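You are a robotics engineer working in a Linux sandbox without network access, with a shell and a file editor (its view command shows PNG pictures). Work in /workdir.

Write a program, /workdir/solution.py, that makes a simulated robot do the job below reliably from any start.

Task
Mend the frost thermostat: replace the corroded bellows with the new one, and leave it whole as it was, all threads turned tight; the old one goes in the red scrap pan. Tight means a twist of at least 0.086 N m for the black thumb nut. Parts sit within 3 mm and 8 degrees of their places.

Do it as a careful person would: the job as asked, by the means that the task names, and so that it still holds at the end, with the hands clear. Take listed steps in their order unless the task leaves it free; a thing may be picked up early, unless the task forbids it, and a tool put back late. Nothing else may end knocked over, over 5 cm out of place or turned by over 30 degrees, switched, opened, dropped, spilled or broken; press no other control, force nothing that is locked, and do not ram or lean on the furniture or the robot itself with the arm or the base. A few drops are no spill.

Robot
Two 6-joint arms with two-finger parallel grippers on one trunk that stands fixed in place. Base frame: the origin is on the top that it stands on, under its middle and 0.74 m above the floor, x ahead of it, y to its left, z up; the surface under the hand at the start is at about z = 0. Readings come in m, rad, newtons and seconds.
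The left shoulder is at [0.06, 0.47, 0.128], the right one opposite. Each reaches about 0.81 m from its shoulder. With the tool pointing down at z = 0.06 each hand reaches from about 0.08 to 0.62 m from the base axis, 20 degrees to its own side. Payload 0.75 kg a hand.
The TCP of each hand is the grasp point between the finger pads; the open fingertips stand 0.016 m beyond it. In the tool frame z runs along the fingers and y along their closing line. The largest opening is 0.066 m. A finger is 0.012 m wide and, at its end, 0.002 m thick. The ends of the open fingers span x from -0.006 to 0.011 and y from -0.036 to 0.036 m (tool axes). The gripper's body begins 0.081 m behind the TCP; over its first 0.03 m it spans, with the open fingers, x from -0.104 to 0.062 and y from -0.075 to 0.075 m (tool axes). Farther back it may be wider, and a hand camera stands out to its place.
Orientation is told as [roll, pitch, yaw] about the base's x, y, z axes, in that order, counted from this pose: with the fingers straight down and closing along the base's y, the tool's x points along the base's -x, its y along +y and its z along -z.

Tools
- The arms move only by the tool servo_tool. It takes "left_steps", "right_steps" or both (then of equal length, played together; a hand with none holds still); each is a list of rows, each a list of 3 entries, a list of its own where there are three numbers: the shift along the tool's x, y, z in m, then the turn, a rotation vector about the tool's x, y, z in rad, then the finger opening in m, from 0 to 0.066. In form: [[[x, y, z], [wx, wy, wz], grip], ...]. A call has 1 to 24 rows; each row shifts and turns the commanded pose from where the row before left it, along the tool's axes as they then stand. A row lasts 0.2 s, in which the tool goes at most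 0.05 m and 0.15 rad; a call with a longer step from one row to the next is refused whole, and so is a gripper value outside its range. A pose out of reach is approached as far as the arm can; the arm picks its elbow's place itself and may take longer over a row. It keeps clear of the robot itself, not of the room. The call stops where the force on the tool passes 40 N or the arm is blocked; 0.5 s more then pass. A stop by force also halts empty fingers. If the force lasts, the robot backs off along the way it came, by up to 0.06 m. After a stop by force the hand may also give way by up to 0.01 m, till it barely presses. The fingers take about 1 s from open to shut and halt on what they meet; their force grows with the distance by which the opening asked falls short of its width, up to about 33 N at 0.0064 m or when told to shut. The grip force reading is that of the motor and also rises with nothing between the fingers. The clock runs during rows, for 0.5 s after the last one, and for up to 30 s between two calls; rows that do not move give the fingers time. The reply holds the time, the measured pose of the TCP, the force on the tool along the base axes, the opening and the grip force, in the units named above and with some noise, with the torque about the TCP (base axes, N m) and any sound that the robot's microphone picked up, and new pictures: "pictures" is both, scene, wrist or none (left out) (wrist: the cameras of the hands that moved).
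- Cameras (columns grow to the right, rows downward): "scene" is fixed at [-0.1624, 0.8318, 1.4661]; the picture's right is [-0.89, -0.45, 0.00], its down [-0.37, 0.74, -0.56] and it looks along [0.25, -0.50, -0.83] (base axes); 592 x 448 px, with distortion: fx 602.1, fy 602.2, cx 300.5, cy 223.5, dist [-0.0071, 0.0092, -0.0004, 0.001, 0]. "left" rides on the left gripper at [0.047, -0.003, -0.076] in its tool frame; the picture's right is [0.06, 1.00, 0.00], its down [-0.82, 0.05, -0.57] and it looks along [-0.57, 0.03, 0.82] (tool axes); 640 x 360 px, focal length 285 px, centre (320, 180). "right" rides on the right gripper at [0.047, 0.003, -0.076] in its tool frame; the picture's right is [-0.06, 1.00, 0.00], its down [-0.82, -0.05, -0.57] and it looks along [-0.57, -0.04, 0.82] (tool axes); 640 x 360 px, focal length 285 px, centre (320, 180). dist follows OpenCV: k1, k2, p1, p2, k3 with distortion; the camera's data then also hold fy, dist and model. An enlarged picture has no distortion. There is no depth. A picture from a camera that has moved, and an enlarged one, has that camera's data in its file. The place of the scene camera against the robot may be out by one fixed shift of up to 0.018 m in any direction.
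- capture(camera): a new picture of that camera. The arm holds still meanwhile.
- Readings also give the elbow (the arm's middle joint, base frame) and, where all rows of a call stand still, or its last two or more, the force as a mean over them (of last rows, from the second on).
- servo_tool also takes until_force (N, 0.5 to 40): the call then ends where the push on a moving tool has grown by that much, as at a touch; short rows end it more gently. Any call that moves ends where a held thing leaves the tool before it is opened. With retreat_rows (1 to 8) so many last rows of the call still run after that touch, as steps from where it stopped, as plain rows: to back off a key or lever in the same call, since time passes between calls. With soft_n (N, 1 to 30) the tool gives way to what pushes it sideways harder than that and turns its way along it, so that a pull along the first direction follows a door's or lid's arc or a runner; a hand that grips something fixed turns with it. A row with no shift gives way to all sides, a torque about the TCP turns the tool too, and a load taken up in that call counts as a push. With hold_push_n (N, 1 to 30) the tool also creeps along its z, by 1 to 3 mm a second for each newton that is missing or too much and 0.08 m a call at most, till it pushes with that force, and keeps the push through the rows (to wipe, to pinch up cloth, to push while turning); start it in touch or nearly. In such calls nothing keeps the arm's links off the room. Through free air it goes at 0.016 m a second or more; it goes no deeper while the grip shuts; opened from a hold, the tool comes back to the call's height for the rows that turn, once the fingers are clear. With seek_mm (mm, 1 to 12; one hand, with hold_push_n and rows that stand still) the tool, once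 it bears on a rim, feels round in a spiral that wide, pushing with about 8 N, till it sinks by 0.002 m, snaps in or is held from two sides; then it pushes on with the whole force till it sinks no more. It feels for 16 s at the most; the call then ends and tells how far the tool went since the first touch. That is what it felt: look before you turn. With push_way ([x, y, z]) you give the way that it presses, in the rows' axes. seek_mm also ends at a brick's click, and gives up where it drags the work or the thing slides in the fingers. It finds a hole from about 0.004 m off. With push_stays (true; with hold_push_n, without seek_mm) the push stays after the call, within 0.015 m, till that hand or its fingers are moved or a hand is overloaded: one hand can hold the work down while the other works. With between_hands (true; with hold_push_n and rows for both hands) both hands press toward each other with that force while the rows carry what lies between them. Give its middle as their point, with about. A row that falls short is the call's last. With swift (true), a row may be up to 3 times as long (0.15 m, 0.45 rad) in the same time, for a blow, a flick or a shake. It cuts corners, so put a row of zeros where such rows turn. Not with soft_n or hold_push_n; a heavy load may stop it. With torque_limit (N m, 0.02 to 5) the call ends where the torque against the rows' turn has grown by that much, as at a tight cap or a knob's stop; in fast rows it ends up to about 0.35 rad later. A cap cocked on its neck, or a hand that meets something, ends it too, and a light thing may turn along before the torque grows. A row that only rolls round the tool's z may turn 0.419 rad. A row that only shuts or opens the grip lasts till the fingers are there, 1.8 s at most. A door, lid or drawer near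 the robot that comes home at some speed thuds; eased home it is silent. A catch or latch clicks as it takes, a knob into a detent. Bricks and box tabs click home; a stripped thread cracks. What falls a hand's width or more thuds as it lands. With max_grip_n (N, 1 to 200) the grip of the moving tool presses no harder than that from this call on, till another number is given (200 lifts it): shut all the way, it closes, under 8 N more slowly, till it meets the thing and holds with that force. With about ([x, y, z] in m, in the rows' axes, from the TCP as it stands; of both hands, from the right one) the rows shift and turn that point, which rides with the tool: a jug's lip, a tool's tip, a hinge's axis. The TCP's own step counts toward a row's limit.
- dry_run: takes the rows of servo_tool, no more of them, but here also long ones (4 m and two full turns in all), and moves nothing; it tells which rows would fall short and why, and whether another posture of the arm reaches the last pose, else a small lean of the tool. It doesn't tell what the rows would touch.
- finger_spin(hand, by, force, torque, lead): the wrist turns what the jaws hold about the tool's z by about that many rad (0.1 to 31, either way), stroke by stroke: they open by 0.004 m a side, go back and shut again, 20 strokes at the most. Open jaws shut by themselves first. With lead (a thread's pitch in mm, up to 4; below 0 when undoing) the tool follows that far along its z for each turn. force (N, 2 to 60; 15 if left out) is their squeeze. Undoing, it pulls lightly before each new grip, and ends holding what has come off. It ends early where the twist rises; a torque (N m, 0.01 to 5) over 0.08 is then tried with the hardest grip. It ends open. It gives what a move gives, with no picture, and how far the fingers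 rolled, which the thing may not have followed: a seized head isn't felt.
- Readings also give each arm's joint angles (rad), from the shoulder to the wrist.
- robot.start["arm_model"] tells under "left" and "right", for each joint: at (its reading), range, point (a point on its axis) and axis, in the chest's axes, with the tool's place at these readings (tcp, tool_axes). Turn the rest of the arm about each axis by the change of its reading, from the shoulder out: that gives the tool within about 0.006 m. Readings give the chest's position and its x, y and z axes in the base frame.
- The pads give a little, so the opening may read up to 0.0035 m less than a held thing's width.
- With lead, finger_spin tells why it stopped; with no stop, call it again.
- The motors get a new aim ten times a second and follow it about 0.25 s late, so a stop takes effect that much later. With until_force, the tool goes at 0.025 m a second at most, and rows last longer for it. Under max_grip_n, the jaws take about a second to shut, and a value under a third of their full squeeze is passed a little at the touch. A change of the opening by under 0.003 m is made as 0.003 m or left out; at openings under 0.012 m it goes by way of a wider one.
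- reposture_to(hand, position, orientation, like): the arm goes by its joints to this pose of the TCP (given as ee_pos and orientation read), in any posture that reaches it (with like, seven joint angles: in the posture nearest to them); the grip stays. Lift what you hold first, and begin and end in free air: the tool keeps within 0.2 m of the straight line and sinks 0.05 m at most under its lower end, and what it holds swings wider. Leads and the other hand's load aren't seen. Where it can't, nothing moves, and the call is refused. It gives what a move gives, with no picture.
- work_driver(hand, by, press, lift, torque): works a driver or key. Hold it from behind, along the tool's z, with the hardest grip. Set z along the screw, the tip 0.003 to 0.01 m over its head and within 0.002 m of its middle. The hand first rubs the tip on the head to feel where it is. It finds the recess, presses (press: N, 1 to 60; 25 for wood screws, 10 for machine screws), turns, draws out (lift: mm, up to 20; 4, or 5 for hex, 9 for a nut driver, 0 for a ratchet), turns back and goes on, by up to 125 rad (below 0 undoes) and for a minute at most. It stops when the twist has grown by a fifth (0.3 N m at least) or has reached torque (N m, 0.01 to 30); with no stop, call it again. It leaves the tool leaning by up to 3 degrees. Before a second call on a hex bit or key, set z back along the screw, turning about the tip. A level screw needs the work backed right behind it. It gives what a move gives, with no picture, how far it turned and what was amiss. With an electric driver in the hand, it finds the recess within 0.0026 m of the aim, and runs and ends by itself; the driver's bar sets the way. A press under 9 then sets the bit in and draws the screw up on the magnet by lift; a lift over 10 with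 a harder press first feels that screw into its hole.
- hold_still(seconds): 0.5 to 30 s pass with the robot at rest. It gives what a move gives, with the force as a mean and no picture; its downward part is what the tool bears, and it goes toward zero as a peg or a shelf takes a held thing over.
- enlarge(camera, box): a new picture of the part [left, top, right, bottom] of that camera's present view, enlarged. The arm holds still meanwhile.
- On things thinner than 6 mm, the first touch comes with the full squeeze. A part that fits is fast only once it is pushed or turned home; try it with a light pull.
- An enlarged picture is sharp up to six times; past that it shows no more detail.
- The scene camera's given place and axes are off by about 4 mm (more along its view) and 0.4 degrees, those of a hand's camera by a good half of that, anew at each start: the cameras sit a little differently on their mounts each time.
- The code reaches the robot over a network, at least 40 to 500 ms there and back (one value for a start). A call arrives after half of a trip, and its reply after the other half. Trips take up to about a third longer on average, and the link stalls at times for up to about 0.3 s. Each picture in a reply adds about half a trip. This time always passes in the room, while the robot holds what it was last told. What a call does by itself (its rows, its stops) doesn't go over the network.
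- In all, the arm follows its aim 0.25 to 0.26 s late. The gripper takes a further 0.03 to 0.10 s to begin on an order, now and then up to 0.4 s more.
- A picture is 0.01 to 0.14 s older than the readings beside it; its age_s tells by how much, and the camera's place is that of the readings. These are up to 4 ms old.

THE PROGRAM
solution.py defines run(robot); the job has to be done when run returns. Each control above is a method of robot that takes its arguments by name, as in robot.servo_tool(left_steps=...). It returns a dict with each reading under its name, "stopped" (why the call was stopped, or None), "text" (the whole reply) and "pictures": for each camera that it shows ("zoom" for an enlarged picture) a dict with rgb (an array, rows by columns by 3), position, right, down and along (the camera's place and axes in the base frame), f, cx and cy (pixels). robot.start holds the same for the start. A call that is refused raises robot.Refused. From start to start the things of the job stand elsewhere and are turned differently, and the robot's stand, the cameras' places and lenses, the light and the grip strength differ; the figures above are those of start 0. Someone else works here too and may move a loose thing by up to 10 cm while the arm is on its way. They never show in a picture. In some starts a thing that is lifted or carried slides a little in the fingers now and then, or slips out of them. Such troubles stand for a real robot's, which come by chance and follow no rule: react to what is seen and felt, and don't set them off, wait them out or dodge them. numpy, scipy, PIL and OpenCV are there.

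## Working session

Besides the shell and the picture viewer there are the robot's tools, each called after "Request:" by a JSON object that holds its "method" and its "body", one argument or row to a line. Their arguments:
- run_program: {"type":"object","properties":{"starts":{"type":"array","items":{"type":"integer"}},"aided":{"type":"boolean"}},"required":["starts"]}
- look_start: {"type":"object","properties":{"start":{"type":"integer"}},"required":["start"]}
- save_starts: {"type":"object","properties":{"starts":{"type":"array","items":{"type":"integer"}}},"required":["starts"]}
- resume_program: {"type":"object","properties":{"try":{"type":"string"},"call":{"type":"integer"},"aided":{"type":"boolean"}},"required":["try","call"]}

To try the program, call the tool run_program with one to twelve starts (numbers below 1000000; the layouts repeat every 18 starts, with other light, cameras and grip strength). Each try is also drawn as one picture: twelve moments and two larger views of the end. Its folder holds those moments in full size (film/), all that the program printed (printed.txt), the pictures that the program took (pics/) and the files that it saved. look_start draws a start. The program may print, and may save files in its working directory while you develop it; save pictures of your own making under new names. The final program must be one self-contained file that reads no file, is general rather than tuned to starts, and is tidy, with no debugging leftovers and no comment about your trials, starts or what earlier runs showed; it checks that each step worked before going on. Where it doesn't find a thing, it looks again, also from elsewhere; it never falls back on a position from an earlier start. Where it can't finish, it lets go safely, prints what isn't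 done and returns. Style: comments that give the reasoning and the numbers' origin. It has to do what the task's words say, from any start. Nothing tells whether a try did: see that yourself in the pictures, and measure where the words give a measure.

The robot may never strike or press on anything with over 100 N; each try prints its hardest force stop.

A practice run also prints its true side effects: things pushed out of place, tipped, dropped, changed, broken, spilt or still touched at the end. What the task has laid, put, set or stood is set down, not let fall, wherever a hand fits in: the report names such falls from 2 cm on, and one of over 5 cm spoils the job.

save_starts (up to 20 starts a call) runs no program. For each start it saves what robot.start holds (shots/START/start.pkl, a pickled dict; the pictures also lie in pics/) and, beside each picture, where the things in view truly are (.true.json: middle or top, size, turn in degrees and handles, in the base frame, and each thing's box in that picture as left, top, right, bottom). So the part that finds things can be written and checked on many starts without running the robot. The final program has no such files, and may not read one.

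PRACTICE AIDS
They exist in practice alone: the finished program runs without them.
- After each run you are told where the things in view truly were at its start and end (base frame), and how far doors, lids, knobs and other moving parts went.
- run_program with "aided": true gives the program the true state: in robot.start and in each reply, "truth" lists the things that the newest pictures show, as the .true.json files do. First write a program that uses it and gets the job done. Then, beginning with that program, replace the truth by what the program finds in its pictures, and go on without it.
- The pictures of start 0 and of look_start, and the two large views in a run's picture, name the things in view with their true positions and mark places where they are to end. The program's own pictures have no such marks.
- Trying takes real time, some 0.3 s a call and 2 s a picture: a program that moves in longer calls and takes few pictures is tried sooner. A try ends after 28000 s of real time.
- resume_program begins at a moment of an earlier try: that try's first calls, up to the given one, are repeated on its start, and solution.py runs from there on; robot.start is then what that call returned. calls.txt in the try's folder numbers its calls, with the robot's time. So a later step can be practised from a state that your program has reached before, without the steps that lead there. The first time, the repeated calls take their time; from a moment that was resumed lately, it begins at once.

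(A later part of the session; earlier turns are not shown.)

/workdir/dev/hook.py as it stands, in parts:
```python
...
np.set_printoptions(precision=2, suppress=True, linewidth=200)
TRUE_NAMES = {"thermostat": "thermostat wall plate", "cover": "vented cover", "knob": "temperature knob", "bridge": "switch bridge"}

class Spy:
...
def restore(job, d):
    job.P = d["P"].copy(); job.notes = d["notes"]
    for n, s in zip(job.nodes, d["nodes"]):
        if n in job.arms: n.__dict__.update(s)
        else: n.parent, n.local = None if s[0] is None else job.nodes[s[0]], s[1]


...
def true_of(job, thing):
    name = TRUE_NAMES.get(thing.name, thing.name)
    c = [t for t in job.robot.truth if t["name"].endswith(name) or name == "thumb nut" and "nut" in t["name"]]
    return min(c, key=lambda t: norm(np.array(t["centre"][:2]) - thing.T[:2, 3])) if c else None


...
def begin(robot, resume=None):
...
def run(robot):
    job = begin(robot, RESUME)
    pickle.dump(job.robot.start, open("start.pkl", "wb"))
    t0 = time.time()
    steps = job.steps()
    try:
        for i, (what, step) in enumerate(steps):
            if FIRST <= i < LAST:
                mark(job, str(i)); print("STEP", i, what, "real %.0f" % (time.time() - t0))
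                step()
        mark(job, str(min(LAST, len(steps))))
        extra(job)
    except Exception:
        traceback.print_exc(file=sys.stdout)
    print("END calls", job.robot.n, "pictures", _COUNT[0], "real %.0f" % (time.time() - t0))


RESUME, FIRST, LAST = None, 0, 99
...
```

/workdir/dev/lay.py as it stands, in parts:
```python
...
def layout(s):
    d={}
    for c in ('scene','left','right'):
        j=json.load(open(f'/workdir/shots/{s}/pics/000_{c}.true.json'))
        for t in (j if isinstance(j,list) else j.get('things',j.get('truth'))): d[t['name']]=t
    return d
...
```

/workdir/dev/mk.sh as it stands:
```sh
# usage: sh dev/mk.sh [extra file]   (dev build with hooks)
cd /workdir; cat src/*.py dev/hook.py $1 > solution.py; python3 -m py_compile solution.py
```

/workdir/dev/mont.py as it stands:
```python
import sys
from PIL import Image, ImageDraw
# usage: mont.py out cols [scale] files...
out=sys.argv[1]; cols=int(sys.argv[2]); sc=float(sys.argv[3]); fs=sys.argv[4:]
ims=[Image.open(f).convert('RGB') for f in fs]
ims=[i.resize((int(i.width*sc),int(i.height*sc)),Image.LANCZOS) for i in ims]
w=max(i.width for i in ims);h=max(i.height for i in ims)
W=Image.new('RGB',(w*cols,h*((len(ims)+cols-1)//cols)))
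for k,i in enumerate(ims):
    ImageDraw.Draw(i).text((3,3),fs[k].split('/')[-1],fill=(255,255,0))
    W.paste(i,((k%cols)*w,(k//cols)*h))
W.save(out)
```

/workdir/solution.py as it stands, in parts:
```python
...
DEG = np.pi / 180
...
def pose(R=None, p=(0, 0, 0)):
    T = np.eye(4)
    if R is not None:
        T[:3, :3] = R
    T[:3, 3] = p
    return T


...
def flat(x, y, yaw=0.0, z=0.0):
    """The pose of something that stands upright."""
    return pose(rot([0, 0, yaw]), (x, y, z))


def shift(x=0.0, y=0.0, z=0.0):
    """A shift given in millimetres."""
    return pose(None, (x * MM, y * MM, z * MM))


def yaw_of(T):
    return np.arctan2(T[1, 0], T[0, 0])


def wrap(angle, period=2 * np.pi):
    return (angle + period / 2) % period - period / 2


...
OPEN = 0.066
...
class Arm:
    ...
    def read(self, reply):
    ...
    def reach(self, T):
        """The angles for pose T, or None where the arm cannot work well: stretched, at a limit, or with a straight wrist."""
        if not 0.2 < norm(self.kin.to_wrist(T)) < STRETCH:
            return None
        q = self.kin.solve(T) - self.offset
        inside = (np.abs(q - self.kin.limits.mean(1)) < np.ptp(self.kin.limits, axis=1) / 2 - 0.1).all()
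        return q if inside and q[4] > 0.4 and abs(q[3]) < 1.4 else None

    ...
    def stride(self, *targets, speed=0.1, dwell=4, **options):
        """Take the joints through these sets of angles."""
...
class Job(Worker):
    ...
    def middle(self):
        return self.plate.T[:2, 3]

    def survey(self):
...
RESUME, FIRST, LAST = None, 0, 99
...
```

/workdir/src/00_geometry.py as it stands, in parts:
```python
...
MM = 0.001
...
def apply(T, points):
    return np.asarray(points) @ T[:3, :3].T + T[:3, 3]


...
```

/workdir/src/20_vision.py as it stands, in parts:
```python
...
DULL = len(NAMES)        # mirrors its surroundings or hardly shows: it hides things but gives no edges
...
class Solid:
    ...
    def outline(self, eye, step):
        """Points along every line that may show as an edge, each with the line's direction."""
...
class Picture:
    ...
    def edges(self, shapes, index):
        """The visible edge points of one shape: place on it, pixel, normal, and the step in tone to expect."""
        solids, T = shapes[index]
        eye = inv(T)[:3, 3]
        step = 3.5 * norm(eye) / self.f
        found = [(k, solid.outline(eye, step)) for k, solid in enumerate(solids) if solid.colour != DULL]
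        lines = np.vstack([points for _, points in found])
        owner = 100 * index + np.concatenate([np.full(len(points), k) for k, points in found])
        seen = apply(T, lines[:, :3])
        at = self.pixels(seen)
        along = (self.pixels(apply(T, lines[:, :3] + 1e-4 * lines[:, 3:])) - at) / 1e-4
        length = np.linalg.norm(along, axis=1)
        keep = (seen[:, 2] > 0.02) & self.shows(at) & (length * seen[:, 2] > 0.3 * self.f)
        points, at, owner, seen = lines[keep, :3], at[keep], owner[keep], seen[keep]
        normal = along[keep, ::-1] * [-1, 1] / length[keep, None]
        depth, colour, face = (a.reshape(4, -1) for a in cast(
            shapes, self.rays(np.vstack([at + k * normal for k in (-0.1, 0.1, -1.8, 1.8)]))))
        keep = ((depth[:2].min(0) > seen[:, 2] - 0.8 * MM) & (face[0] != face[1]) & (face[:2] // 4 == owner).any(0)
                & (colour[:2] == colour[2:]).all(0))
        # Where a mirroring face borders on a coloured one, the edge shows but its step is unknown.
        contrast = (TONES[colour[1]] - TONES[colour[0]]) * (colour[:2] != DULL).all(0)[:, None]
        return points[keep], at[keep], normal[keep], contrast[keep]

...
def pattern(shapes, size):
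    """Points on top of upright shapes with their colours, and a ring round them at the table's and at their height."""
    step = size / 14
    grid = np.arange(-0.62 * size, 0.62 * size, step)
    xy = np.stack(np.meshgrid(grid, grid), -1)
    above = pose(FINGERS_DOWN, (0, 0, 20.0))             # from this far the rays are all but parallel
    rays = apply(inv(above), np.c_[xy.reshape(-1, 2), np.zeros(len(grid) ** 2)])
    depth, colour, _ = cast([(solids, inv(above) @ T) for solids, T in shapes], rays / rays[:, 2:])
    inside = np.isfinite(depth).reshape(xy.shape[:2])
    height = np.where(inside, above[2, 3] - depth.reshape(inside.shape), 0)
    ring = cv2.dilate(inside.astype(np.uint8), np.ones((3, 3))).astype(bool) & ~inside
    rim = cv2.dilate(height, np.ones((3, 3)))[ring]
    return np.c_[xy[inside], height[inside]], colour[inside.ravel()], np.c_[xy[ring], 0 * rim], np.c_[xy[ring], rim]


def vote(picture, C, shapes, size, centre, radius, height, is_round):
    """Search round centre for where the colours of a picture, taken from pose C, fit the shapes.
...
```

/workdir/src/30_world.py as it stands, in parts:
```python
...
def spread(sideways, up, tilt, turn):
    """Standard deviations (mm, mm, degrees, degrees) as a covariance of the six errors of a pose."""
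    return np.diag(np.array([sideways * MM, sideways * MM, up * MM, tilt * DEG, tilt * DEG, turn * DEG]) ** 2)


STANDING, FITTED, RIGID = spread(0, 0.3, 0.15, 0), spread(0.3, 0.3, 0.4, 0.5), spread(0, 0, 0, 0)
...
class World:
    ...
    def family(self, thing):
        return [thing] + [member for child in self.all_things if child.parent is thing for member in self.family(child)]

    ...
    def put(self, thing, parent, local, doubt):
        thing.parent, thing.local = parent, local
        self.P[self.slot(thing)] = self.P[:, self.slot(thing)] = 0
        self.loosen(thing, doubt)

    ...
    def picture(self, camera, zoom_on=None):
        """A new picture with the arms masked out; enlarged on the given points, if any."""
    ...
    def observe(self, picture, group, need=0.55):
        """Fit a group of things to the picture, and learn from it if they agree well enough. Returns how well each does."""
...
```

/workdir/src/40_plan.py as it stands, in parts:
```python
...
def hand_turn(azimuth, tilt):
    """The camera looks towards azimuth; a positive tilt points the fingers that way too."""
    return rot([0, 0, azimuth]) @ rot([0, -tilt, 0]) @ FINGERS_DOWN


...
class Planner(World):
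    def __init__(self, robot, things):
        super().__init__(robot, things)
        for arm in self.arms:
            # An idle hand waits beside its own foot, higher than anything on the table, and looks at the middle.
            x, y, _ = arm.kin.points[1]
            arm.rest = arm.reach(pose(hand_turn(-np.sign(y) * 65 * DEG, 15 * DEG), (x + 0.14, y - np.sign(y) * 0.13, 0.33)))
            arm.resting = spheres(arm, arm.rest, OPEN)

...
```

```bash
cd /workdir; wc -l src/*; python3 - <<'E'
s=open('dev/hook.py').read()
s=s.replace('''if t["name"].endswith(name) or name == "thumb nut" and "nut" in t["name"]]''','''if "centre" in t and (t["name"].endswith(name) or name == "thumb nut" and "nut" in t["name"])]''')
s=s.replace('''TRUE_NAMES = {''','''import builtins
DEVLOG = [None]


def print(*a, **k):
    builtins.print(*a, file=DEVLOG[0] or sys.stdout, flush=True)


TRUE_NAMES = {''')
s=s.replace('''    job = begin(robot, RESUME)
''','''    DEVLOG[0] = open("dev.txt", "w")
    job = begin(robot, RESUME)
''')
s=s.replace('''        traceback.print_exc(file=sys.stdout)
''','''        print(traceback.format_exc()); builtins.print("EXC", traceback.format_exc().strip().split("\\n")[-1])
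''')
open('dev/hook.py','w').write(s)
E
cat > dev/replay.py <<'E'
import pickle,sys,os,glob
sys.path.insert(0,'/workdir/dev');from lay import layout
exec(open('/workdir/solution.py').read())
def entries(run):
    out=[]
    with open(f'/workdir/runs/{run}/log.pkl','rb') as f:
        while True:
            try: e=pickle.load(f)
            except EOFError: return out
            e['data']['rgb']=cv2.imdecode(e['data']['rgb'],cv2.IMREAD_UNCHANGED);out.append(e)
class Fake:
    Refused=Exception
    def __init__(s,run): s.start=pickle.load(open(f'/workdir/runs/{run}/start.pkl','rb'));s.E=entries(run);s.i=0
    def capture(s,camera,**k):
        e=s.E[s.i];s.i+=1;return dict(pictures={camera:e['data'],'zoom':e['data']},text='',truth=e['truth'])
    enlarge=capture
def load(run,i=0):
    f=Fake(run);job=Job(Spy(f));restore(job,f.E[i]['state']);f.i=i;return job,f
def cam(job,name): return job.scene if name=='scene' else [a.camera for a in job.arms if a.name==name][0]
os.makedirs('/tmp/rp',exist_ok=True);os.chdir('/tmp/rp')
E
cat > dev/sv.py <<'E'
exec(open('/workdir/dev/replay.py').read())
DEVLOG[0]=open('/tmp/rp/dev.txt','w')
for run in sys.argv[1:]:
    run=os.path.basename(run);s=int(run.split('start')[1]);job,f=load(run);d=layout(s%18)
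    if s%18!=10: d.update(layout(s%18+18))
    for a in job.arms: a.stride=lambda *a,**k:None
    t=time.time();job.survey();out='%3d'%s
    for th,n,per in ((job.plate,'vented cover',360),(job.tray,'spares tray',180),(job.pan,'scrap pan',180),(job.leaflet,'leaflet',360)):
        if th.local is None: out+=' | %-14s'%'none';continue
        T=th.T
        if n in d: Tt=flat(*d[n]['centre'][:2],d[n]['yaw']*DEG)@shift(y=-30 if n=='leaflet' else 0);out+=' | %4.0f %4.0f %4.0f'%(*(T-Tt)[:2,3]*1000,wrap(yaw_of(T)-yaw_of(Tt),per*DEG)/DEG)
        else: out+=' |*%4.0f %4.0f %4.0f'%(*T[:2,3]*1000,yaw_of(T)/DEG)
    builtins.print(out,'%.0fs'%(time.time()-t),[(a.offset/DEG).round(1).tolist() for a in job.arms])
E
sh dev/mk.sh; python3 dev/sv.py runs/031_*
```

```text
   78 src/00_geometry.py
  221 src/10_arm.py
  300 src/20_vision.py
   36 src/25_parts.py
  178 src/30_world.py
  142 src/40_plan.py
  166 src/50_skills.py
   54 src/60_job.py
 1175 total
  0 |   -8   40   -1 | none           |  -16   31   89 | none           6s [[0.0, 0.0, 0.0, 0.0, 0.0, 0.0], [0.0, -0.6, -0.6, -0.5, 1.0, -1.2]]
  1 |    9   -7   -0 |    6   -9   -0 |    5    6   90 | none           6s [[0.0, 0.0, 0.0, 0.0, 0.0, 0.0], [0.1, 0.3, -0.0, -2.9, 0.2, -0.8]]
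  2 |   -4    2   -1 |   -7   -0    0 |   -5    7   -0 | none           6s [[-0.0, 0.1, 0.0, 0.9, -1.0, 1.0], [-0.2, 0.1, 1.5, -0.4, -0.2, 3.5]]
  3 |    5    8    1 |    2    2    1 |   -1   20  -88 | none           7s [[0.2, 0.8, 0.3, -0.6, -0.9, -0.5], [0.2, 1.1, 0.4, 2.2, -2.1, 0.8]]
  4 | none           |    4    4    0 |   -9   -0   -2 | none           6s [[0.0, 0.0, 0.0, 0.0, 0.0, 0.0], [0.1, 0.3, 0.0, 2.0, 0.3, -0.1]]
  5 |    3   -1   -1 |   -2   -5    0 |    5    3   90 | none           7s [[0.2, 0.5, -0.3, 1.7, 0.3, -1.5], [0.1, 0.5, 0.0, -1.4, -0.6, -0.3]]
  6 |    6    4 -180 |    8    8   -1 |    9    1    0 | none           5s [[0.2, 0.2, 0.1, 0.8, -0.8, -1.4], [0.1, 0.2, 0.0, -0.0, 0.2, -0.9]]
  7 |  -12   -3    0 |  -12   -5    4 | none           | none           6s [[-0.2, 0.3, 0.2, -2.4, 1.0, 1.2], [-0.1, 0.3, 0.2, -1.5, -0.1, 1.3]]
  8 |   -6    5   -1 |   -2    7   -6 |   -8   11   -1 | none           6s [[0.2, 0.6, -0.3, -2.4, 0.4, 0.8], [-0.0, 1.0, 2.1, -2.2, -1.5, 1.4]]
```

```bash
cd /workdir; python3 dev/mont.py /tmp/m.png 3 0.62 runs/031_start0/v_00*.jpg runs/031_start4/v_00*.jpg runs/031_start7/v_00*.jpg
```

```text
(no output)
```

View /tmp/m.png

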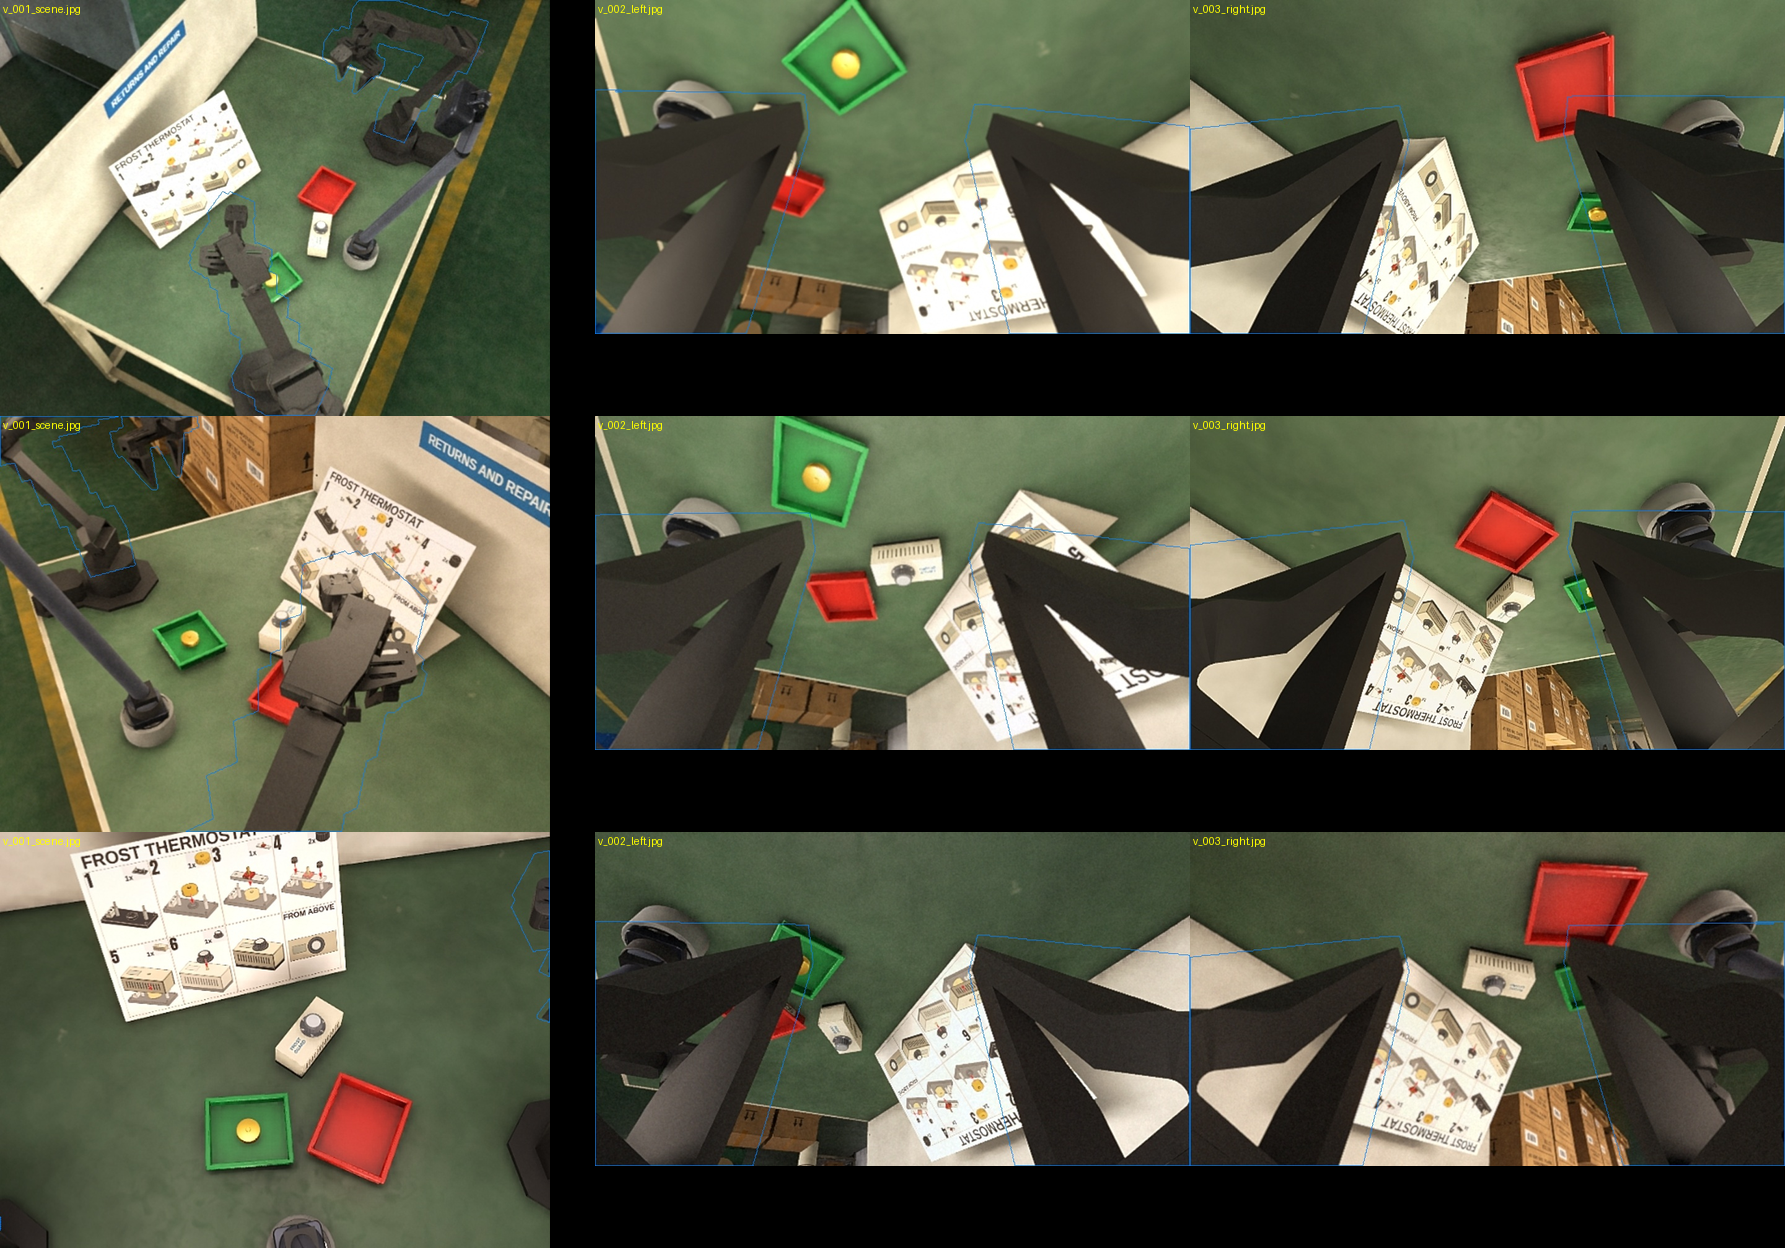

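```bash
cd /workdir; cat > /tmp/a.py <<'E'
exec(open('/workdir/dev/replay.py').read())
DEVLOG[0]=open('/tmp/rp/dev.txt','w')
for run,nm,n,rad in (('031_start0','tray','spares tray',.6),('031_start7','pan','scrap pan',.6),('031_start7','leaflet','leaflet',.75),('031_start0','leaflet','leaflet',.75),('031_start4','plate','vented cover',.45)):
    s=int(run.split('start')[1]);job,f=load(run);d=layout(s);thing=getattr(job,nm)
    pics=[job.picture(c) for c in [job.scene]+[a.camera for a in job.arms]]
    Tt=flat(*d[n]['centre'][:2],d[n]['yaw']*DEG)@shift(y=-30 if n=='leaflet' else 0)
    group=job.family(thing);thing.local=np.eye(4);shapes=[(m.solids,m.T) for m in group]
    size=np.ptp(np.vstack([apply(m.T,m.skin) for m in group])[:,:2],axis=0).max()
    for p in pics:
        o=''
        for fit,T in vote(p,p.camera.T,shapes,size,np.array([.15,0]),rad,0,False)[:4]:
            job.put(thing,None,T,STANDING+spread(.05*thing.size/MM,0,0,4));sh=job.observe(p,group,2)[-1]
            o+=' | %.2f %.2f (%4.0f %4.0f %4.0f)'%(fit,sh,*(T-Tt)[:2,3]*1000,wrap(yaw_of(T)-yaw_of(Tt))/DEG)
        builtins.print(s,nm,p.camera.name[0],o)
E
python3 /tmp/a.py
```

```text
0 tray s  | 0.38 0.75 ( -13  -25   88) | 0.35 0.71 ( -17  -21    4) | 0.33 0.71 ( -17  -12 -176) | 0.33 0.51 ( -17  -27  -90)
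0 tray l  | 0.59 0.40 (  -3  -39  -88) | 0.58 0.40 (   8  -39   92) | 0.48 0.33 (  12   -8  -90) | 0.38 0.40 (   2  -53   92)
0 tray r  | 0.34 0.57 (  40  156    0) | 0.31 0.55 (  33  171  -91) | 0.29 0.54 (  32  176   89) | 0.27 0.32 (  36  161 -170)
7 pan s  | 0.83 0.49 (   7   -3  -91) | 0.82 0.49 (  16  -16   91) | 0.74 0.47 ( -18    8   89) | 0.74 0.47 ( -18   15  -89)
7 pan l  | 0.20 0.24 ( -38  147   58) | 0.19 0.13 ( -36  140  148) | 0.19 0.19 ( -24  140  -30) | 0.18 0.27 ( -38  144 -120)
7 pan r  | 0.72 0.13 (  -7    2   91) | 0.70 0.20 (  -7   -3  -86) | 0.69 0.82 ( -23   -3 -177) | 0.69 0.49 ( -18    2   11)Traceback (most recent call last):
  File "/tmp/a.py", line 12, in <module>
    job.put(thing,None,T,STANDING+spread(.05*thing.size/MM,0,0,4));sh=job.observe(p,group,2)[-1]
                                                                      ~~~~~~~~~~~^^^^^^^^^^^
  File "<string>", line 1257, in observe_
  File "<string>", line 782, in observe
  File "<string>", line 512, in track
  File "<string>", line 445, in edges
    return _nx.concatenate(arrs, 0, dtype=dtype, casting=casting)
           ~~~~~~~~~~~~~~~^^^^^^^^^^^^^^^^^^^^^^^^^^^^^^^^^^^^^^^
ValueError: need at least one array to concatenate
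```

```bash
cd /workdir; python3 - <<'E'
s=open('src/20_vision.py').read()
s=s.replace('''        found = [(k, solid.outline(eye, step)) for k, solid in enumerate(solids) if solid.colour != DULL]
''','''        found = [(k, solid.outline(eye, step)[:0 if solid.colour == DULL else None]) for k, solid in enumerate(solids)]
''')
s=s.replace('''    return np.c_[xy[inside], height[inside]], colour[inside.ravel()], np.c_[xy[ring], 0 * rim], np.c_[xy[ring], rim]''','''    inside &= colour.reshape(inside.shape) != DULL
    return np.c_[xy[inside], height[inside]], colour[inside.ravel()], np.c_[xy[ring], 0 * rim], np.c_[xy[ring], rim]''')
open('src/20_vision.py','w').write(s)
s=open('src/40_plan.py').read()
s=s.replace('''            # An idle hand waits beside its own foot, higher than anything on the table, and looks at the middle.
            x, y, _ = arm.kin.points[1]
            arm.rest = arm.reach(pose(hand_turn(-np.sign(y) * 65 * DEG, 15 * DEG), (x + 0.14, y - np.sign(y) * 0.13, 0.33)))
''','''            # An idle hand waits beside its own foot, higher than anything on the table. From there it can look all round.
            x, y, _ = arm.kin.points[1]
            arm.lookouts = [arm.reach(pose(hand_turn(-np.sign(y) * azimuth * DEG, tilt * DEG), (x + 0.14, y - np.sign(y) * 0.13, 0.33)))
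                            for azimuth, tilt in ((75, 15), (80, 36), (30, 30), (80, -5), (125, 25))]
            arm.rest = arm.lookouts[0]
''')
open('src/40_plan.py','w').write(s)
E
cat > dev/f1.py <<'E'
FIRST=LAST=0
def extra(job):
    for arm in job.arms:
        arm.stride(np.r_[arm.q[0], arm.rest[1:5], arm.q[5]], arm.rest, speed=0.15)
    job.picture(job.scene)
    for k in range(5):
        for arm in job.arms:
            arm.opening=OPEN if k in (0,) else 0.012
            arm.stride(arm.lookouts[k]);print(k,(arm.q-arm.lookouts[k])/DEG)
        for arm in job.arms: job.picture(arm.camera)
E
sh dev/mk.sh dev/f1.py; python3 - <<'E'
import pickle
exec(open('/workdir/solution.py').read())
class R: start=pickle.load(open('/workdir/shots/0/start.pkl','rb'));Refused=Exception
j=Job(R)
print(j.arms[0].lookouts)
E
```

```text
[array([ 0.56, -0.62,  1.79,  0.18,  1.77, -0.69]), array([ 0.12, -0.75,  1.97,  0.6 ,  1.69, -1.13]), array([ 0.98, -0.81,  1.95, -0.22,  1.52,  0.41]), array([ 0.8 , -0.45,  1.66, -0.05,  2.  , -0.62]), array([ 0.31, -0.49,  1.75,  0.45,  1.97, -1.71])]
```

Request:
{"method": "run_program", "body": {
  "starts": [36,37,38,39,40,41,42,43,44,45,46,47],
  "aided": true
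}}

```text
start 36: the program ran to its end; ended at 48 s after 24 calls; force stops 0; side effects: none; picture: runs/032_start36/film.png
truly, at the start (base frame, m): thermostat wall plate middle [0.13, 0.006, 0.025], turned -73.0 degrees; new bellows middle [0.194, 0.198, 0.015], turned -117.0 degrees; vented cover middle [0.13, 0.006, 0.034], turned -73.0 degrees; temperature knob middle [0.132, -0.002, 0.067], turned -73.0 degrees; red scrap pan top [0.18, -0.158, 0.004], turned 83.0 degrees; leaflet middle [0.571, 0.02, 0.133], turned -109.0 degrees; spares tray middle [0.194, 0.198, 0.012], turned -117.0 degrees; scrap pan middle [0.18, -0.158, 0.015], turned 83.0 degrees
truly, at the end (base frame, m): thermostat wall plate middle [0.13, 0.006, 0.025], turned -73.0 degrees; new bellows middle [0.194, 0.198, 0.015], turned -117.0 degrees; vented cover middle [0.13, 0.006, 0.034], turned -73.0 degrees; temperature knob middle [0.132, -0.002, 0.067], turned -73.0 degrees; red scrap pan top [0.18, -0.158, 0.004], turned 83.0 degrees; spares tray middle [0.194, 0.198, 0.012], turned -117.0 degrees; scrap pan middle [0.18, -0.158, 0.015], turned 83.0 degrees

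start 37: the program ran to its end; ended at 43 s after 24 calls; force stops 0; side effects: none; picture: runs/032_start37/film.png
truly, at the start (base frame, m): thermostat wall plate middle [0.259, -0.13, 0.025], turned -57.0 degrees; new bellows middle [0.159, 0.094, 0.015], turned -69.0 degrees; vented cover middle [0.259, -0.13, 0.034], turned -57.0 degrees; temperature knob middle [0.263, -0.136, 0.067], turned -57.0 degrees; red scrap pan top [0.29, -0.32, 0.004], turned -90.0 degrees; spares tray middle [0.159, 0.094, 0.012], turned -69.0 degrees; scrap pan middle [0.29, -0.32, 0.015], turned -90.0 degrees; leaflet middle [0.656, 0.024, 0.133], turned -97.0 degrees
truly, at the end (base frame, m): thermostat wall plate middle [0.259, -0.13, 0.025], turned -57.0 degrees; new bellows middle [0.159, 0.094, 0.015], turned -69.0 degrees; vented cover middle [0.259, -0.13, 0.034], turned -57.0 degrees; temperature knob middle [0.263, -0.136, 0.067], turned -57.0 degrees; red scrap pan top [0.29, -0.32, 0.004], turned -90.0 degrees; scrap pan middle [0.29, -0.32, 0.015], turned -90.0 degrees; spares tray middle [0.159, 0.094, 0.012], turned -69.0 degrees

start 38: the program ran to its end; ended at 46 s after 25 calls; force stops 0; side effects: none; picture: runs/032_start38/film.png
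truly, at the start (base frame, m): thermostat wall plate middle [0.369, 0.053, 0.025], turned -54.0 degrees; new bellows middle [0.159, 0.23, 0.015], turned -121.0 degrees; vented cover middle [0.369, 0.053, 0.034], turned -54.0 degrees; temperature knob middle [0.374, 0.046, 0.067], turned -54.0 degrees; scrap pan middle [0.29, -0.22, 0.015], turned -90.0 degrees; spares tray middle [0.159, 0.23, 0.012], turned -121.0 degrees; leaflet middle [0.595, 0.099, 0.133], turned -102.0 degrees
truly, at the end (base frame, m): thermostat wall plate middle [0.369, 0.053, 0.025], turned -54.0 degrees; new bellows middle [0.159, 0.23, 0.015], turned -121.0 degrees; vented cover middle [0.369, 0.053, 0.034], turned -54.0 degrees; temperature knob middle [0.374, 0.046, 0.067], turned -54.0 degrees; red scrap pan top [0.29, -0.22, 0.004], turned -90.0 degrees; spares tray middle [0.159, 0.23, 0.012], turned -121.0 degrees; scrap pan middle [0.29, -0.22, 0.015], turned -90.0 degrees

start 39: the program ran to its end; ended at 44 s after 25 calls; force stops 0; side effects: none; picture: runs/032_start39/film.png
truly, at the start (base frame, m): thermostat wall plate middle [0.317, 0.005, 0.025], turned -64.0 degrees; new bellows middle [0.353, 0.205, 0.015], turned -57.0 degrees; vented cover middle [0.317, 0.005, 0.034], turned -64.0 degrees; temperature knob middle [0.321, -0.002, 0.067], turned -64.0 degrees; red scrap pan top [0.29, -0.32, 0.004], turned -90.0 degrees; spares tray middle [0.353, 0.205, 0.012], turned -57.0 degrees; scrap pan middle [0.29, -0.32, 0.015], turned -90.0 degrees; leaflet middle [0.643, 0.056, 0.133], turned -91.0 degrees
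truly, at the end (base frame, m): thermostat wall plate middle [0.317, 0.005, 0.025], turned -64.0 degrees; new bellows middle [0.353, 0.205, 0.015], turned -57.0 degrees; vented cover middle [0.317, 0.005, 0.034], turned -64.0 degrees; temperature knob middle [0.321, -0.002, 0.067], turned -64.0 degrees; red scrap pan top [0.29, -0.32, 0.004], turned -90.0 degrees; scrap pan middle [0.29, -0.32, 0.015], turned -90.0 degrees; spares tray middle [0.353, 0.205, 0.012], turned -57.0 degrees

start 40: the program ran to its end; ended at 41 s after 24 calls; force stops 0; side effects: none; picture: runs/032_start40/film.png
truly, at the start (base frame, m): thermostat wall plate middle [0.346, 0.098, 0.025], turned -144.0 degrees; new bellows middle [0.152, 0.178, 0.015], turned -85.0 degrees; vented cover middle [0.346, 0.098, 0.034], turned -144.0 degrees; temperature knob middle [0.339, 0.093, 0.067], turned -144.0 degrees; red scrap pan top [0.28, -0.08, 0.004], turned 122.0 degrees; scrap pan middle [0.28, -0.08, 0.015], turned 122.0 degrees; spares tray middle [0.152, 0.178, 0.012], turned -85.0 degrees; leaflet middle [0.573, 0.102, 0.133], turned -80.0 degrees
truly, at the end (base frame, m): thermostat wall plate middle [0.346, 0.098, 0.025], turned -144.0 degrees; new bellows middle [0.152, 0.178, 0.015], turned -85.0 degrees; vented cover middle [0.346, 0.098, 0.034], turned -144.0 degrees; temperature knob middle [0.339, 0.093, 0.067], turned -144.0 degrees; red scrap pan top [0.28, -0.08, 0.004], turned 122.0 degrees; spares tray middle [0.152, 0.178, 0.012], turned -85.0 degrees; scrap pan middle [0.28, -0.08, 0.015], turned 122.0 degrees

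start 41: the program ran to its end; ended at 47 s after 25 calls; force stops 0; side effects: none; picture: runs/032_start41/film.png
truly, at the start (base frame, m): thermostat wall plate middle [0.334, -0.006, 0.025], turned -96.0 degrees; new bellows middle [0.274, 0.172, 0.015], turned -91.0 degrees; vented cover middle [0.334, -0.006, 0.034], turned -96.0 degrees; temperature knob middle [0.334, -0.014, 0.067], turned -96.0 degrees; red scrap pan top [0.29, -0.27, 0.004], turned -90.0 degrees; scrap pan middle [0.29, -0.27, 0.015], turned -90.0 degrees; spares tray middle [0.274, 0.172, 0.012], turned -91.0 degrees; leaflet middle [0.633, 0.096, 0.133], turned -93.0 degrees
truly, at the end (base frame, m): thermostat wall plate middle [0.334, -0.006, 0.025], turned -96.0 degrees; new bellows middle [0.274, 0.172, 0.015], turned -91.0 degrees; vented cover middle [0.334, -0.006, 0.034], turned -96.0 degrees; temperature knob middle [0.334, -0.014, 0.067], turned -96.0 degrees; red scrap pan top [0.29, -0.27, 0.004], turned -90.0 degrees; scrap pan middle [0.29, -0.27, 0.015], turned -90.0 degrees; spares tray middle [0.274, 0.172, 0.012], turned -91.0 degrees

start 42: the program ran to its end; ended at 43 s after 25 calls; force stops 0; side effects: none; picture: runs/032_start42/film.png
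truly, at the start (base frame, m): thermostat wall plate middle [0.177, -0.027, 0.025], turned 50.0 degrees; new bellows middle [0.116, -0.241, 0.015], turned 99.0 degrees; vented cover middle [0.177, -0.027, 0.034], turned 50.0 degrees; temperature knob middle [0.182, -0.021, 0.067], turned 50.0 degrees; spares tray middle [0.116, -0.241, 0.012], turned 99.0 degrees; scrap pan middle [0.06, 0.27, 0.015], turned 90.0 degrees
truly, at the end (base frame, m): thermostat wall plate middle [0.177, -0.027, 0.025], turned 50.0 degrees; new bellows middle [0.116, -0.241, 0.015], turned 99.0 degrees; vented cover middle [0.177, -0.027, 0.034], turned 50.0 degrees; temperature knob middle [0.182, -0.021, 0.067], turned 50.0 degrees; red scrap pan top [0.06, 0.27, 0.004], turned 90.0 degrees; spares tray middle [0.116, -0.241, 0.012], turned 99.0 degrees; scrap pan middle [0.06, 0.27, 0.015], turned 90.0 degrees

start 43: the program ran to its end; ended at 54 s after 24 calls; force stops 0; side effects: none; picture: runs/032_start43/film.png
truly, at the start (base frame, m): thermostat wall plate middle [0.341, -0.087, 0.025], turned -46.0 degrees; new bellows middle [0.198, 0.044, 0.015], turned -96.0 degrees; vented cover middle [0.341, -0.087, 0.034], turned -46.0 degrees; temperature knob middle [0.346, -0.092, 0.067], turned -46.0 degrees; red scrap pan top [0.17, -0.135, 0.004], turned 146.0 degrees; leaflet middle [0.559, 0.028, 0.133], turned -85.0 degrees; spares tray middle [0.198, 0.044, 0.012], turned -96.0 degrees; scrap pan middle [0.17, -0.135, 0.015], turned 146.0 degrees
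truly, at the end (base frame, m): thermostat wall plate middle [0.341, -0.087, 0.025], turned -46.0 degrees; new bellows middle [0.198, 0.044, 0.015], turned -96.0 degrees; vented cover middle [0.341, -0.087, 0.034], turned -46.0 degrees; temperature knob middle [0.346, -0.092, 0.067], turned -46.0 degrees; red scrap pan top [0.17, -0.135, 0.004], turned 146.0 degrees; scrap pan middle [0.17, -0.135, 0.015], turned 146.0 degrees; spares tray middle [0.198, 0.044, 0.012], turned -96.0 degrees

start 44: the program ran to its end; ended at 42 s after 24 calls; force stops 0; side effects: none; picture: runs/032_start44/film.png
truly, at the start (base frame, m): thermostat wall plate middle [0.387, -0.002, 0.025], turned -109.0 degrees; new bellows middle [0.203, 0.208, 0.015], turned -76.0 degrees; vented cover middle [0.387, -0.002, 0.034], turned -109.0 degrees; temperature knob middle [0.385, -0.009, 0.067], turned -109.0 degrees; red scrap pan top [0.29, -0.27, 0.004], turned -90.0 degrees; spares tray middle [0.203, 0.208, 0.012], turned -76.0 degrees; scrap pan middle [0.29, -0.27, 0.015], turned -90.0 degrees; leaflet middle [0.613, -0.101, 0.133], turned -85.0 degrees
truly, at the end (base frame, m): thermostat wall plate middle [0.387, -0.002, 0.025], turned -109.0 degrees; new bellows middle [0.203, 0.208, 0.015], turned -76.0 degrees; vented cover middle [0.387, -0.002, 0.034], turned -109.0 degrees; temperature knob middle [0.385, -0.009, 0.067], turned -109.0 degrees; red scrap pan top [0.29, -0.27, 0.004], turned -90.0 degrees; scrap pan middle [0.29, -0.27, 0.015], turned -90.0 degrees; spares tray middle [0.203, 0.208, 0.012], turned -76.0 degrees

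start 45: the program ran to its end; ended at 45 s after 25 calls; force stops 0; side effects: none; picture: runs/032_start45/film.png
truly, at the start (base frame, m): new bellows middle [0.107, -0.276, 0.015], turned 69.0 degrees; vented cover middle [0.125, -0.053, 0.034], turned 77.0 degrees; temperature knob middle [0.127, -0.045, 0.067], turned 77.0 degrees; spares tray middle [0.107, -0.276, 0.012], turned 69.0 degrees; scrap pan middle [0.06, 0.27, 0.015], turned 90.0 degrees
truly, at the end (base frame, m): thermostat wall plate middle [0.125, -0.053, 0.025], turned 77.0 degrees; new bellows middle [0.107, -0.276, 0.015], turned 69.0 degrees; vented cover middle [0.125, -0.053, 0.034], turned 77.0 degrees; temperature knob middle [0.127, -0.045, 0.067], turned 77.0 degrees; spares tray middle [0.107, -0.276, 0.012], turned 69.0 degrees; scrap pan middle [0.06, 0.27, 0.015], turned 90.0 degrees

start 46: the program ran to its end; ended at 46 s after 25 calls; force stops 0; side effects: none; picture: runs/032_start46/film.png
truly, at the start (base frame, m): thermostat wall plate middle [0.093, 0.049, 0.025], turned -87.0 degrees; new bellows middle [-0.006, 0.287, 0.015], turned -57.0 degrees; vented cover middle [0.093, 0.049, 0.034], turned -87.0 degrees; temperature knob middle [0.093, 0.042, 0.067], turned -87.0 degrees; red scrap pan top [0.04, -0.27, 0.004], turned -90.0 degrees; leaflet middle [0.32, 0.082, 0.133], turned -74.0 degrees; scrap pan middle [0.04, -0.27, 0.015], turned -90.0 degrees
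truly, at the end (base frame, m): thermostat wall plate middle [0.093, 0.049, 0.025], turned -87.0 degrees; new bellows middle [-0.006, 0.287, 0.015], turned -57.0 degrees; vented cover middle [0.093, 0.049, 0.034], turned -87.0 degrees; temperature knob middle [0.093, 0.042, 0.067], turned -87.0 degrees; red scrap pan top [0.04, -0.27, 0.004], turned -90.0 degrees; scrap pan middle [0.04, -0.27, 0.015], turned -90.0 degrees; leaflet middle [0.32, 0.082, 0.133], turned -74.0 degrees; spares tray middle [-0.006, 0.287, 0.012], turned -57.0 degrees

start 47: the program ran to its end; ended at 43 s after 24 calls; force stops 0; side effects: none; picture: runs/032_start47/film.png
truly, at the start (base frame, m): thermostat wall plate middle [0.303, -0.076, 0.025], turned -116.0 degrees; new bellows middle [0.255, 0.163, 0.015], turned -92.0 degrees; vented cover middle [0.303, -0.076, 0.034], turned -116.0 degrees; temperature knob middle [0.299, -0.083, 0.067], turned -116.0 degrees; red scrap pan top [0.29, -0.37, 0.004], turned -90.0 degrees; spares tray middle [0.255, 0.163, 0.012], turned -92.0 degrees; leaflet middle [0.551, -0.139, 0.133], turned -103.0 degrees; scrap pan middle [0.29, -0.37, 0.015], turned -90.0 degrees
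truly, at the end (base frame, m): thermostat wall plate middle [0.303, -0.076, 0.025], turned -116.0 degrees; new bellows middle [0.255, 0.163, 0.015], turned -92.0 degrees; vented cover middle [0.303, -0.076, 0.034], turned -116.0 degrees; temperature knob middle [0.299, -0.083, 0.067], turned -116.0 degrees; red scrap pan top [0.29, -0.37, 0.004], turned -90.0 degrees; scrap pan middle [0.29, -0.37, 0.015], turned -90.0 degrees; spares tray middle [0.255, 0.163, 0.012], turned -92.0 degrees
```

Request:
{"method": "run_program", "body": {
  "starts": [48,49,50,51,52,53],
  "aided": true
}}

```text
start 48: the program ran to its end; ended at 43 s after 25 calls; force stops 0; side effects: none; picture: runs/033_start48/film.png
truly, at the start (base frame, m): thermostat wall plate middle [0.176, 0.023, 0.025], turned -116.0 degrees; new bellows middle [0.068, 0.279, 0.015], turned -67.0 degrees; vented cover middle [0.176, 0.023, 0.034], turned -116.0 degrees; temperature knob middle [0.173, 0.016, 0.067], turned -116.0 degrees; leaflet middle [0.379, -0.003, 0.133], turned -88.0 degrees; scrap pan middle [0.09, -0.22, 0.015], turned -90.0 degrees; spares tray middle [0.068, 0.279, 0.012], turned -67.0 degrees
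truly, at the end (base frame, m): thermostat wall plate middle [0.176, 0.023, 0.025], turned -116.0 degrees; new bellows middle [0.068, 0.279, 0.015], turned -67.0 degrees; vented cover middle [0.176, 0.023, 0.034], turned -116.0 degrees; temperature knob middle [0.173, 0.016, 0.067], turned -116.0 degrees; red scrap pan top [0.09, -0.22, 0.004], turned -90.0 degrees; spares tray middle [0.068, 0.279, 0.012], turned -67.0 degrees; scrap pan middle [0.09, -0.22, 0.015], turned -90.0 degrees

start 49: the program ran to its end; ended at 42 s after 24 calls; force stops 0; side effects: none; picture: runs/033_start49/film.png
truly, at the start (base frame, m): thermostat wall plate middle [0.26, -0.099, 0.025], turned -76.0 degrees; new bellows middle [0.159, 0.18, 0.015], turned -76.0 degrees; vented cover middle [0.26, -0.099, 0.034], turned -76.0 degrees; temperature knob middle [0.262, -0.107, 0.067], turned -76.0 degrees; red scrap pan top [0.24, -0.32, 0.004], turned -90.0 degrees; leaflet middle [0.477, -0.041, 0.133], turned -85.0 degrees; spares tray middle [0.159, 0.18, 0.012], turned -76.0 degrees; scrap pan middle [0.24, -0.32, 0.015], turned -90.0 degrees
truly, at the end (base frame, m): thermostat wall plate middle [0.26, -0.099, 0.025], turned -76.0 degrees; new bellows middle [0.159, 0.18, 0.015], turned -76.0 degrees; vented cover middle [0.26, -0.099, 0.034], turned -76.0 degrees; temperature knob middle [0.262, -0.107, 0.067], turned -76.0 degrees; red scrap pan top [0.24, -0.32, 0.004], turned -90.0 degrees; scrap pan middle [0.24, -0.32, 0.015], turned -90.0 degrees; spares tray middle [0.159, 0.18, 0.012], turned -76.0 degrees

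start 50: the program ran to its end; ended at 56 s after 25 calls; force stops 0; side effects: none; picture: runs/033_start50/film.png
truly, at the start (base frame, m): thermostat wall plate middle [0.287, 0.075, 0.025], turned -112.0 degrees; new bellows middle [0.076, 0.241, 0.015], turned -69.0 degrees; vented cover middle [0.287, 0.075, 0.034], turned -112.0 degrees; temperature knob middle [0.284, 0.067, 0.067], turned -112.0 degrees; red scrap pan top [0.14, -0.17, 0.004], turned -90.0 degrees; leaflet middle [0.529, 0.179, 0.133], turned -92.0 degrees; scrap pan middle [0.14, -0.17, 0.015], turned -90.0 degrees; spares tray middle [0.076, 0.241, 0.012], turned -69.0 degrees
truly, at the end (base frame, m): thermostat wall plate middle [0.287, 0.075, 0.025], turned -112.0 degrees; new bellows middle [0.076, 0.241, 0.015], turned -69.0 degrees; vented cover middle [0.287, 0.075, 0.034], turned -112.0 degrees; temperature knob middle [0.284, 0.067, 0.067], turned -112.0 degrees; red scrap pan top [0.14, -0.17, 0.004], turned -90.0 degrees; spares tray middle [0.076, 0.241, 0.012], turned -69.0 degrees; scrap pan middle [0.14, -0.17, 0.015], turned -90.0 degrees; leaflet middle [0.529, 0.179, 0.133], turned -92.0 degrees

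start 51: the program ran to its end; ended at 43 s after 24 calls; force stops 0; side effects: none; picture: runs/033_start51/film.png
truly, at the start (base frame, m): thermostat wall plate middle [0.244, -0.035, 0.025], turned -137.0 degrees; new bellows middle [0.19, 0.2, 0.015], turned -105.0 degrees; vented cover middle [0.244, -0.035, 0.034], turned -137.0 degrees; temperature knob middle [0.238, -0.041, 0.067], turned -137.0 degrees; red scrap pan top [0.29, -0.32, 0.004], turned -90.0 degrees; leaflet middle [0.58, -0.111, 0.133], turned -85.0 degrees; spares tray middle [0.19, 0.2, 0.012], turned -105.0 degrees; scrap pan middle [0.29, -0.32, 0.015], turned -90.0 degrees
truly, at the end (base frame, m): thermostat wall plate middle [0.244, -0.035, 0.025], turned -137.0 degrees; new bellows middle [0.19, 0.2, 0.015], turned -105.0 degrees; vented cover middle [0.244, -0.035, 0.034], turned -137.0 degrees; temperature knob middle [0.238, -0.041, 0.067], turned -137.0 degrees; red scrap pan top [0.29, -0.32, 0.004], turned -90.0 degrees; scrap pan middle [0.29, -0.32, 0.015], turned -90.0 degrees; spares tray middle [0.19, 0.2, 0.012], turned -105.0 degrees

start 52: the program ran to its end; ended at 43 s after 24 calls; force stops 0; side effects: none; picture: runs/033_start52/film.png
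truly, at the start (base frame, m): thermostat wall plate middle [0.289, -0.1, 0.025], turned -85.0 degrees; new bellows middle [0.422, 0.217, 0.015], turned -54.0 degrees; vented cover middle [0.289, -0.1, 0.034], turned -85.0 degrees; temperature knob middle [0.289, -0.108, 0.067], turned -85.0 degrees; red scrap pan top [0.29, -0.32, 0.004], turned -90.0 degrees; scrap pan middle [0.29, -0.32, 0.015], turned -90.0 degrees; spares tray middle [0.422, 0.217, 0.012], turned -54.0 degrees; leaflet middle [0.589, -0.123, 0.133], turned -109.0 degrees
truly, at the end (base frame, m): thermostat wall plate middle [0.289, -0.1, 0.025], turned -85.0 degrees; new bellows middle [0.422, 0.217, 0.015], turned -54.0 degrees; vented cover middle [0.289, -0.1, 0.034], turned -85.0 degrees; temperature knob middle [0.289, -0.108, 0.067], turned -85.0 degrees; red scrap pan top [0.29, -0.32, 0.004], turned -90.0 degrees; scrap pan middle [0.29, -0.32, 0.015], turned -90.0 degrees; spares tray middle [0.422, 0.217, 0.012], turned -54.0 degrees

start 53: the program ran to its end; ended at 46 s after 25 calls; force stops 0; side effects: none; picture: runs/033_start53/film.png
truly, at the start (base frame, m): thermostat wall plate middle [0.137, -0.024, 0.025], turned 168.0 degrees; new bellows middle [0.019, -0.232, 0.015], turned 104.0 degrees; vented cover middle [0.137, -0.024, 0.034], turned 168.0 degrees; temperature knob middle [0.129, -0.022, 0.067], turned 168.0 degrees; scrap pan middle [0.06, 0.17, 0.015], turned 90.0 degrees; spares tray middle [0.019, -0.232, 0.012], turned 104.0 degrees
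truly, at the end (base frame, m): thermostat wall plate middle [0.137, -0.024, 0.025], turned 168.0 degrees; new bellows middle [0.019, -0.232, 0.015], turned 104.0 degrees; vented cover middle [0.137, -0.024, 0.034], turned 168.0 degrees; temperature knob middle [0.129, -0.022, 0.067], turned 168.0 degrees; red scrap pan top [0.06, 0.17, 0.004], turned 90.0 degrees; spares tray middle [0.019, -0.232, 0.012], turned 104.0 degrees; scrap pan middle [0.06, 0.17, 0.015], turned 90.0 degrees
```

```bash
cd /workdir; cat runs/032_start46/dev.txt;  python3 dev/mont.py /tmp/m.png 4 0.42 runs/032_start46/v_0*.jpg runs/032_start45/v_00[1-5]*.jpg
```

```text
MARK 0 call 0 t 0
0 [ 0.29 -0.02  0.18 -0.04 -0.11  0.41]
0 [-0.16  0.27 -0.05  0.02  0.27  0.08]
1 [-0.12 -0.99 -0.04 -0.22 -0.37 -0.27]
1 [-0.88 -1.07  0.3   0.27 -0.1  -0.96]
2 [ 1.17 -0.2  -0.19 -0.42  0.98  0.93]
2 [ 1.78 -0.2  -0.12 -0.77  0.55  1.41]
3 [-1.15  0.77  0.22  0.98 -0.32 -0.91]
3 [ 0.69  0.83  0.07 -0.12  0.29  0.7 ]
4 [-0.53 -0.82  0.06 -0.03 -0.37 -0.54]
4 [-0.11 -0.98  0.27 -0.21 -0.74 -0.19]
END calls 25 pictures 11 real 39
```

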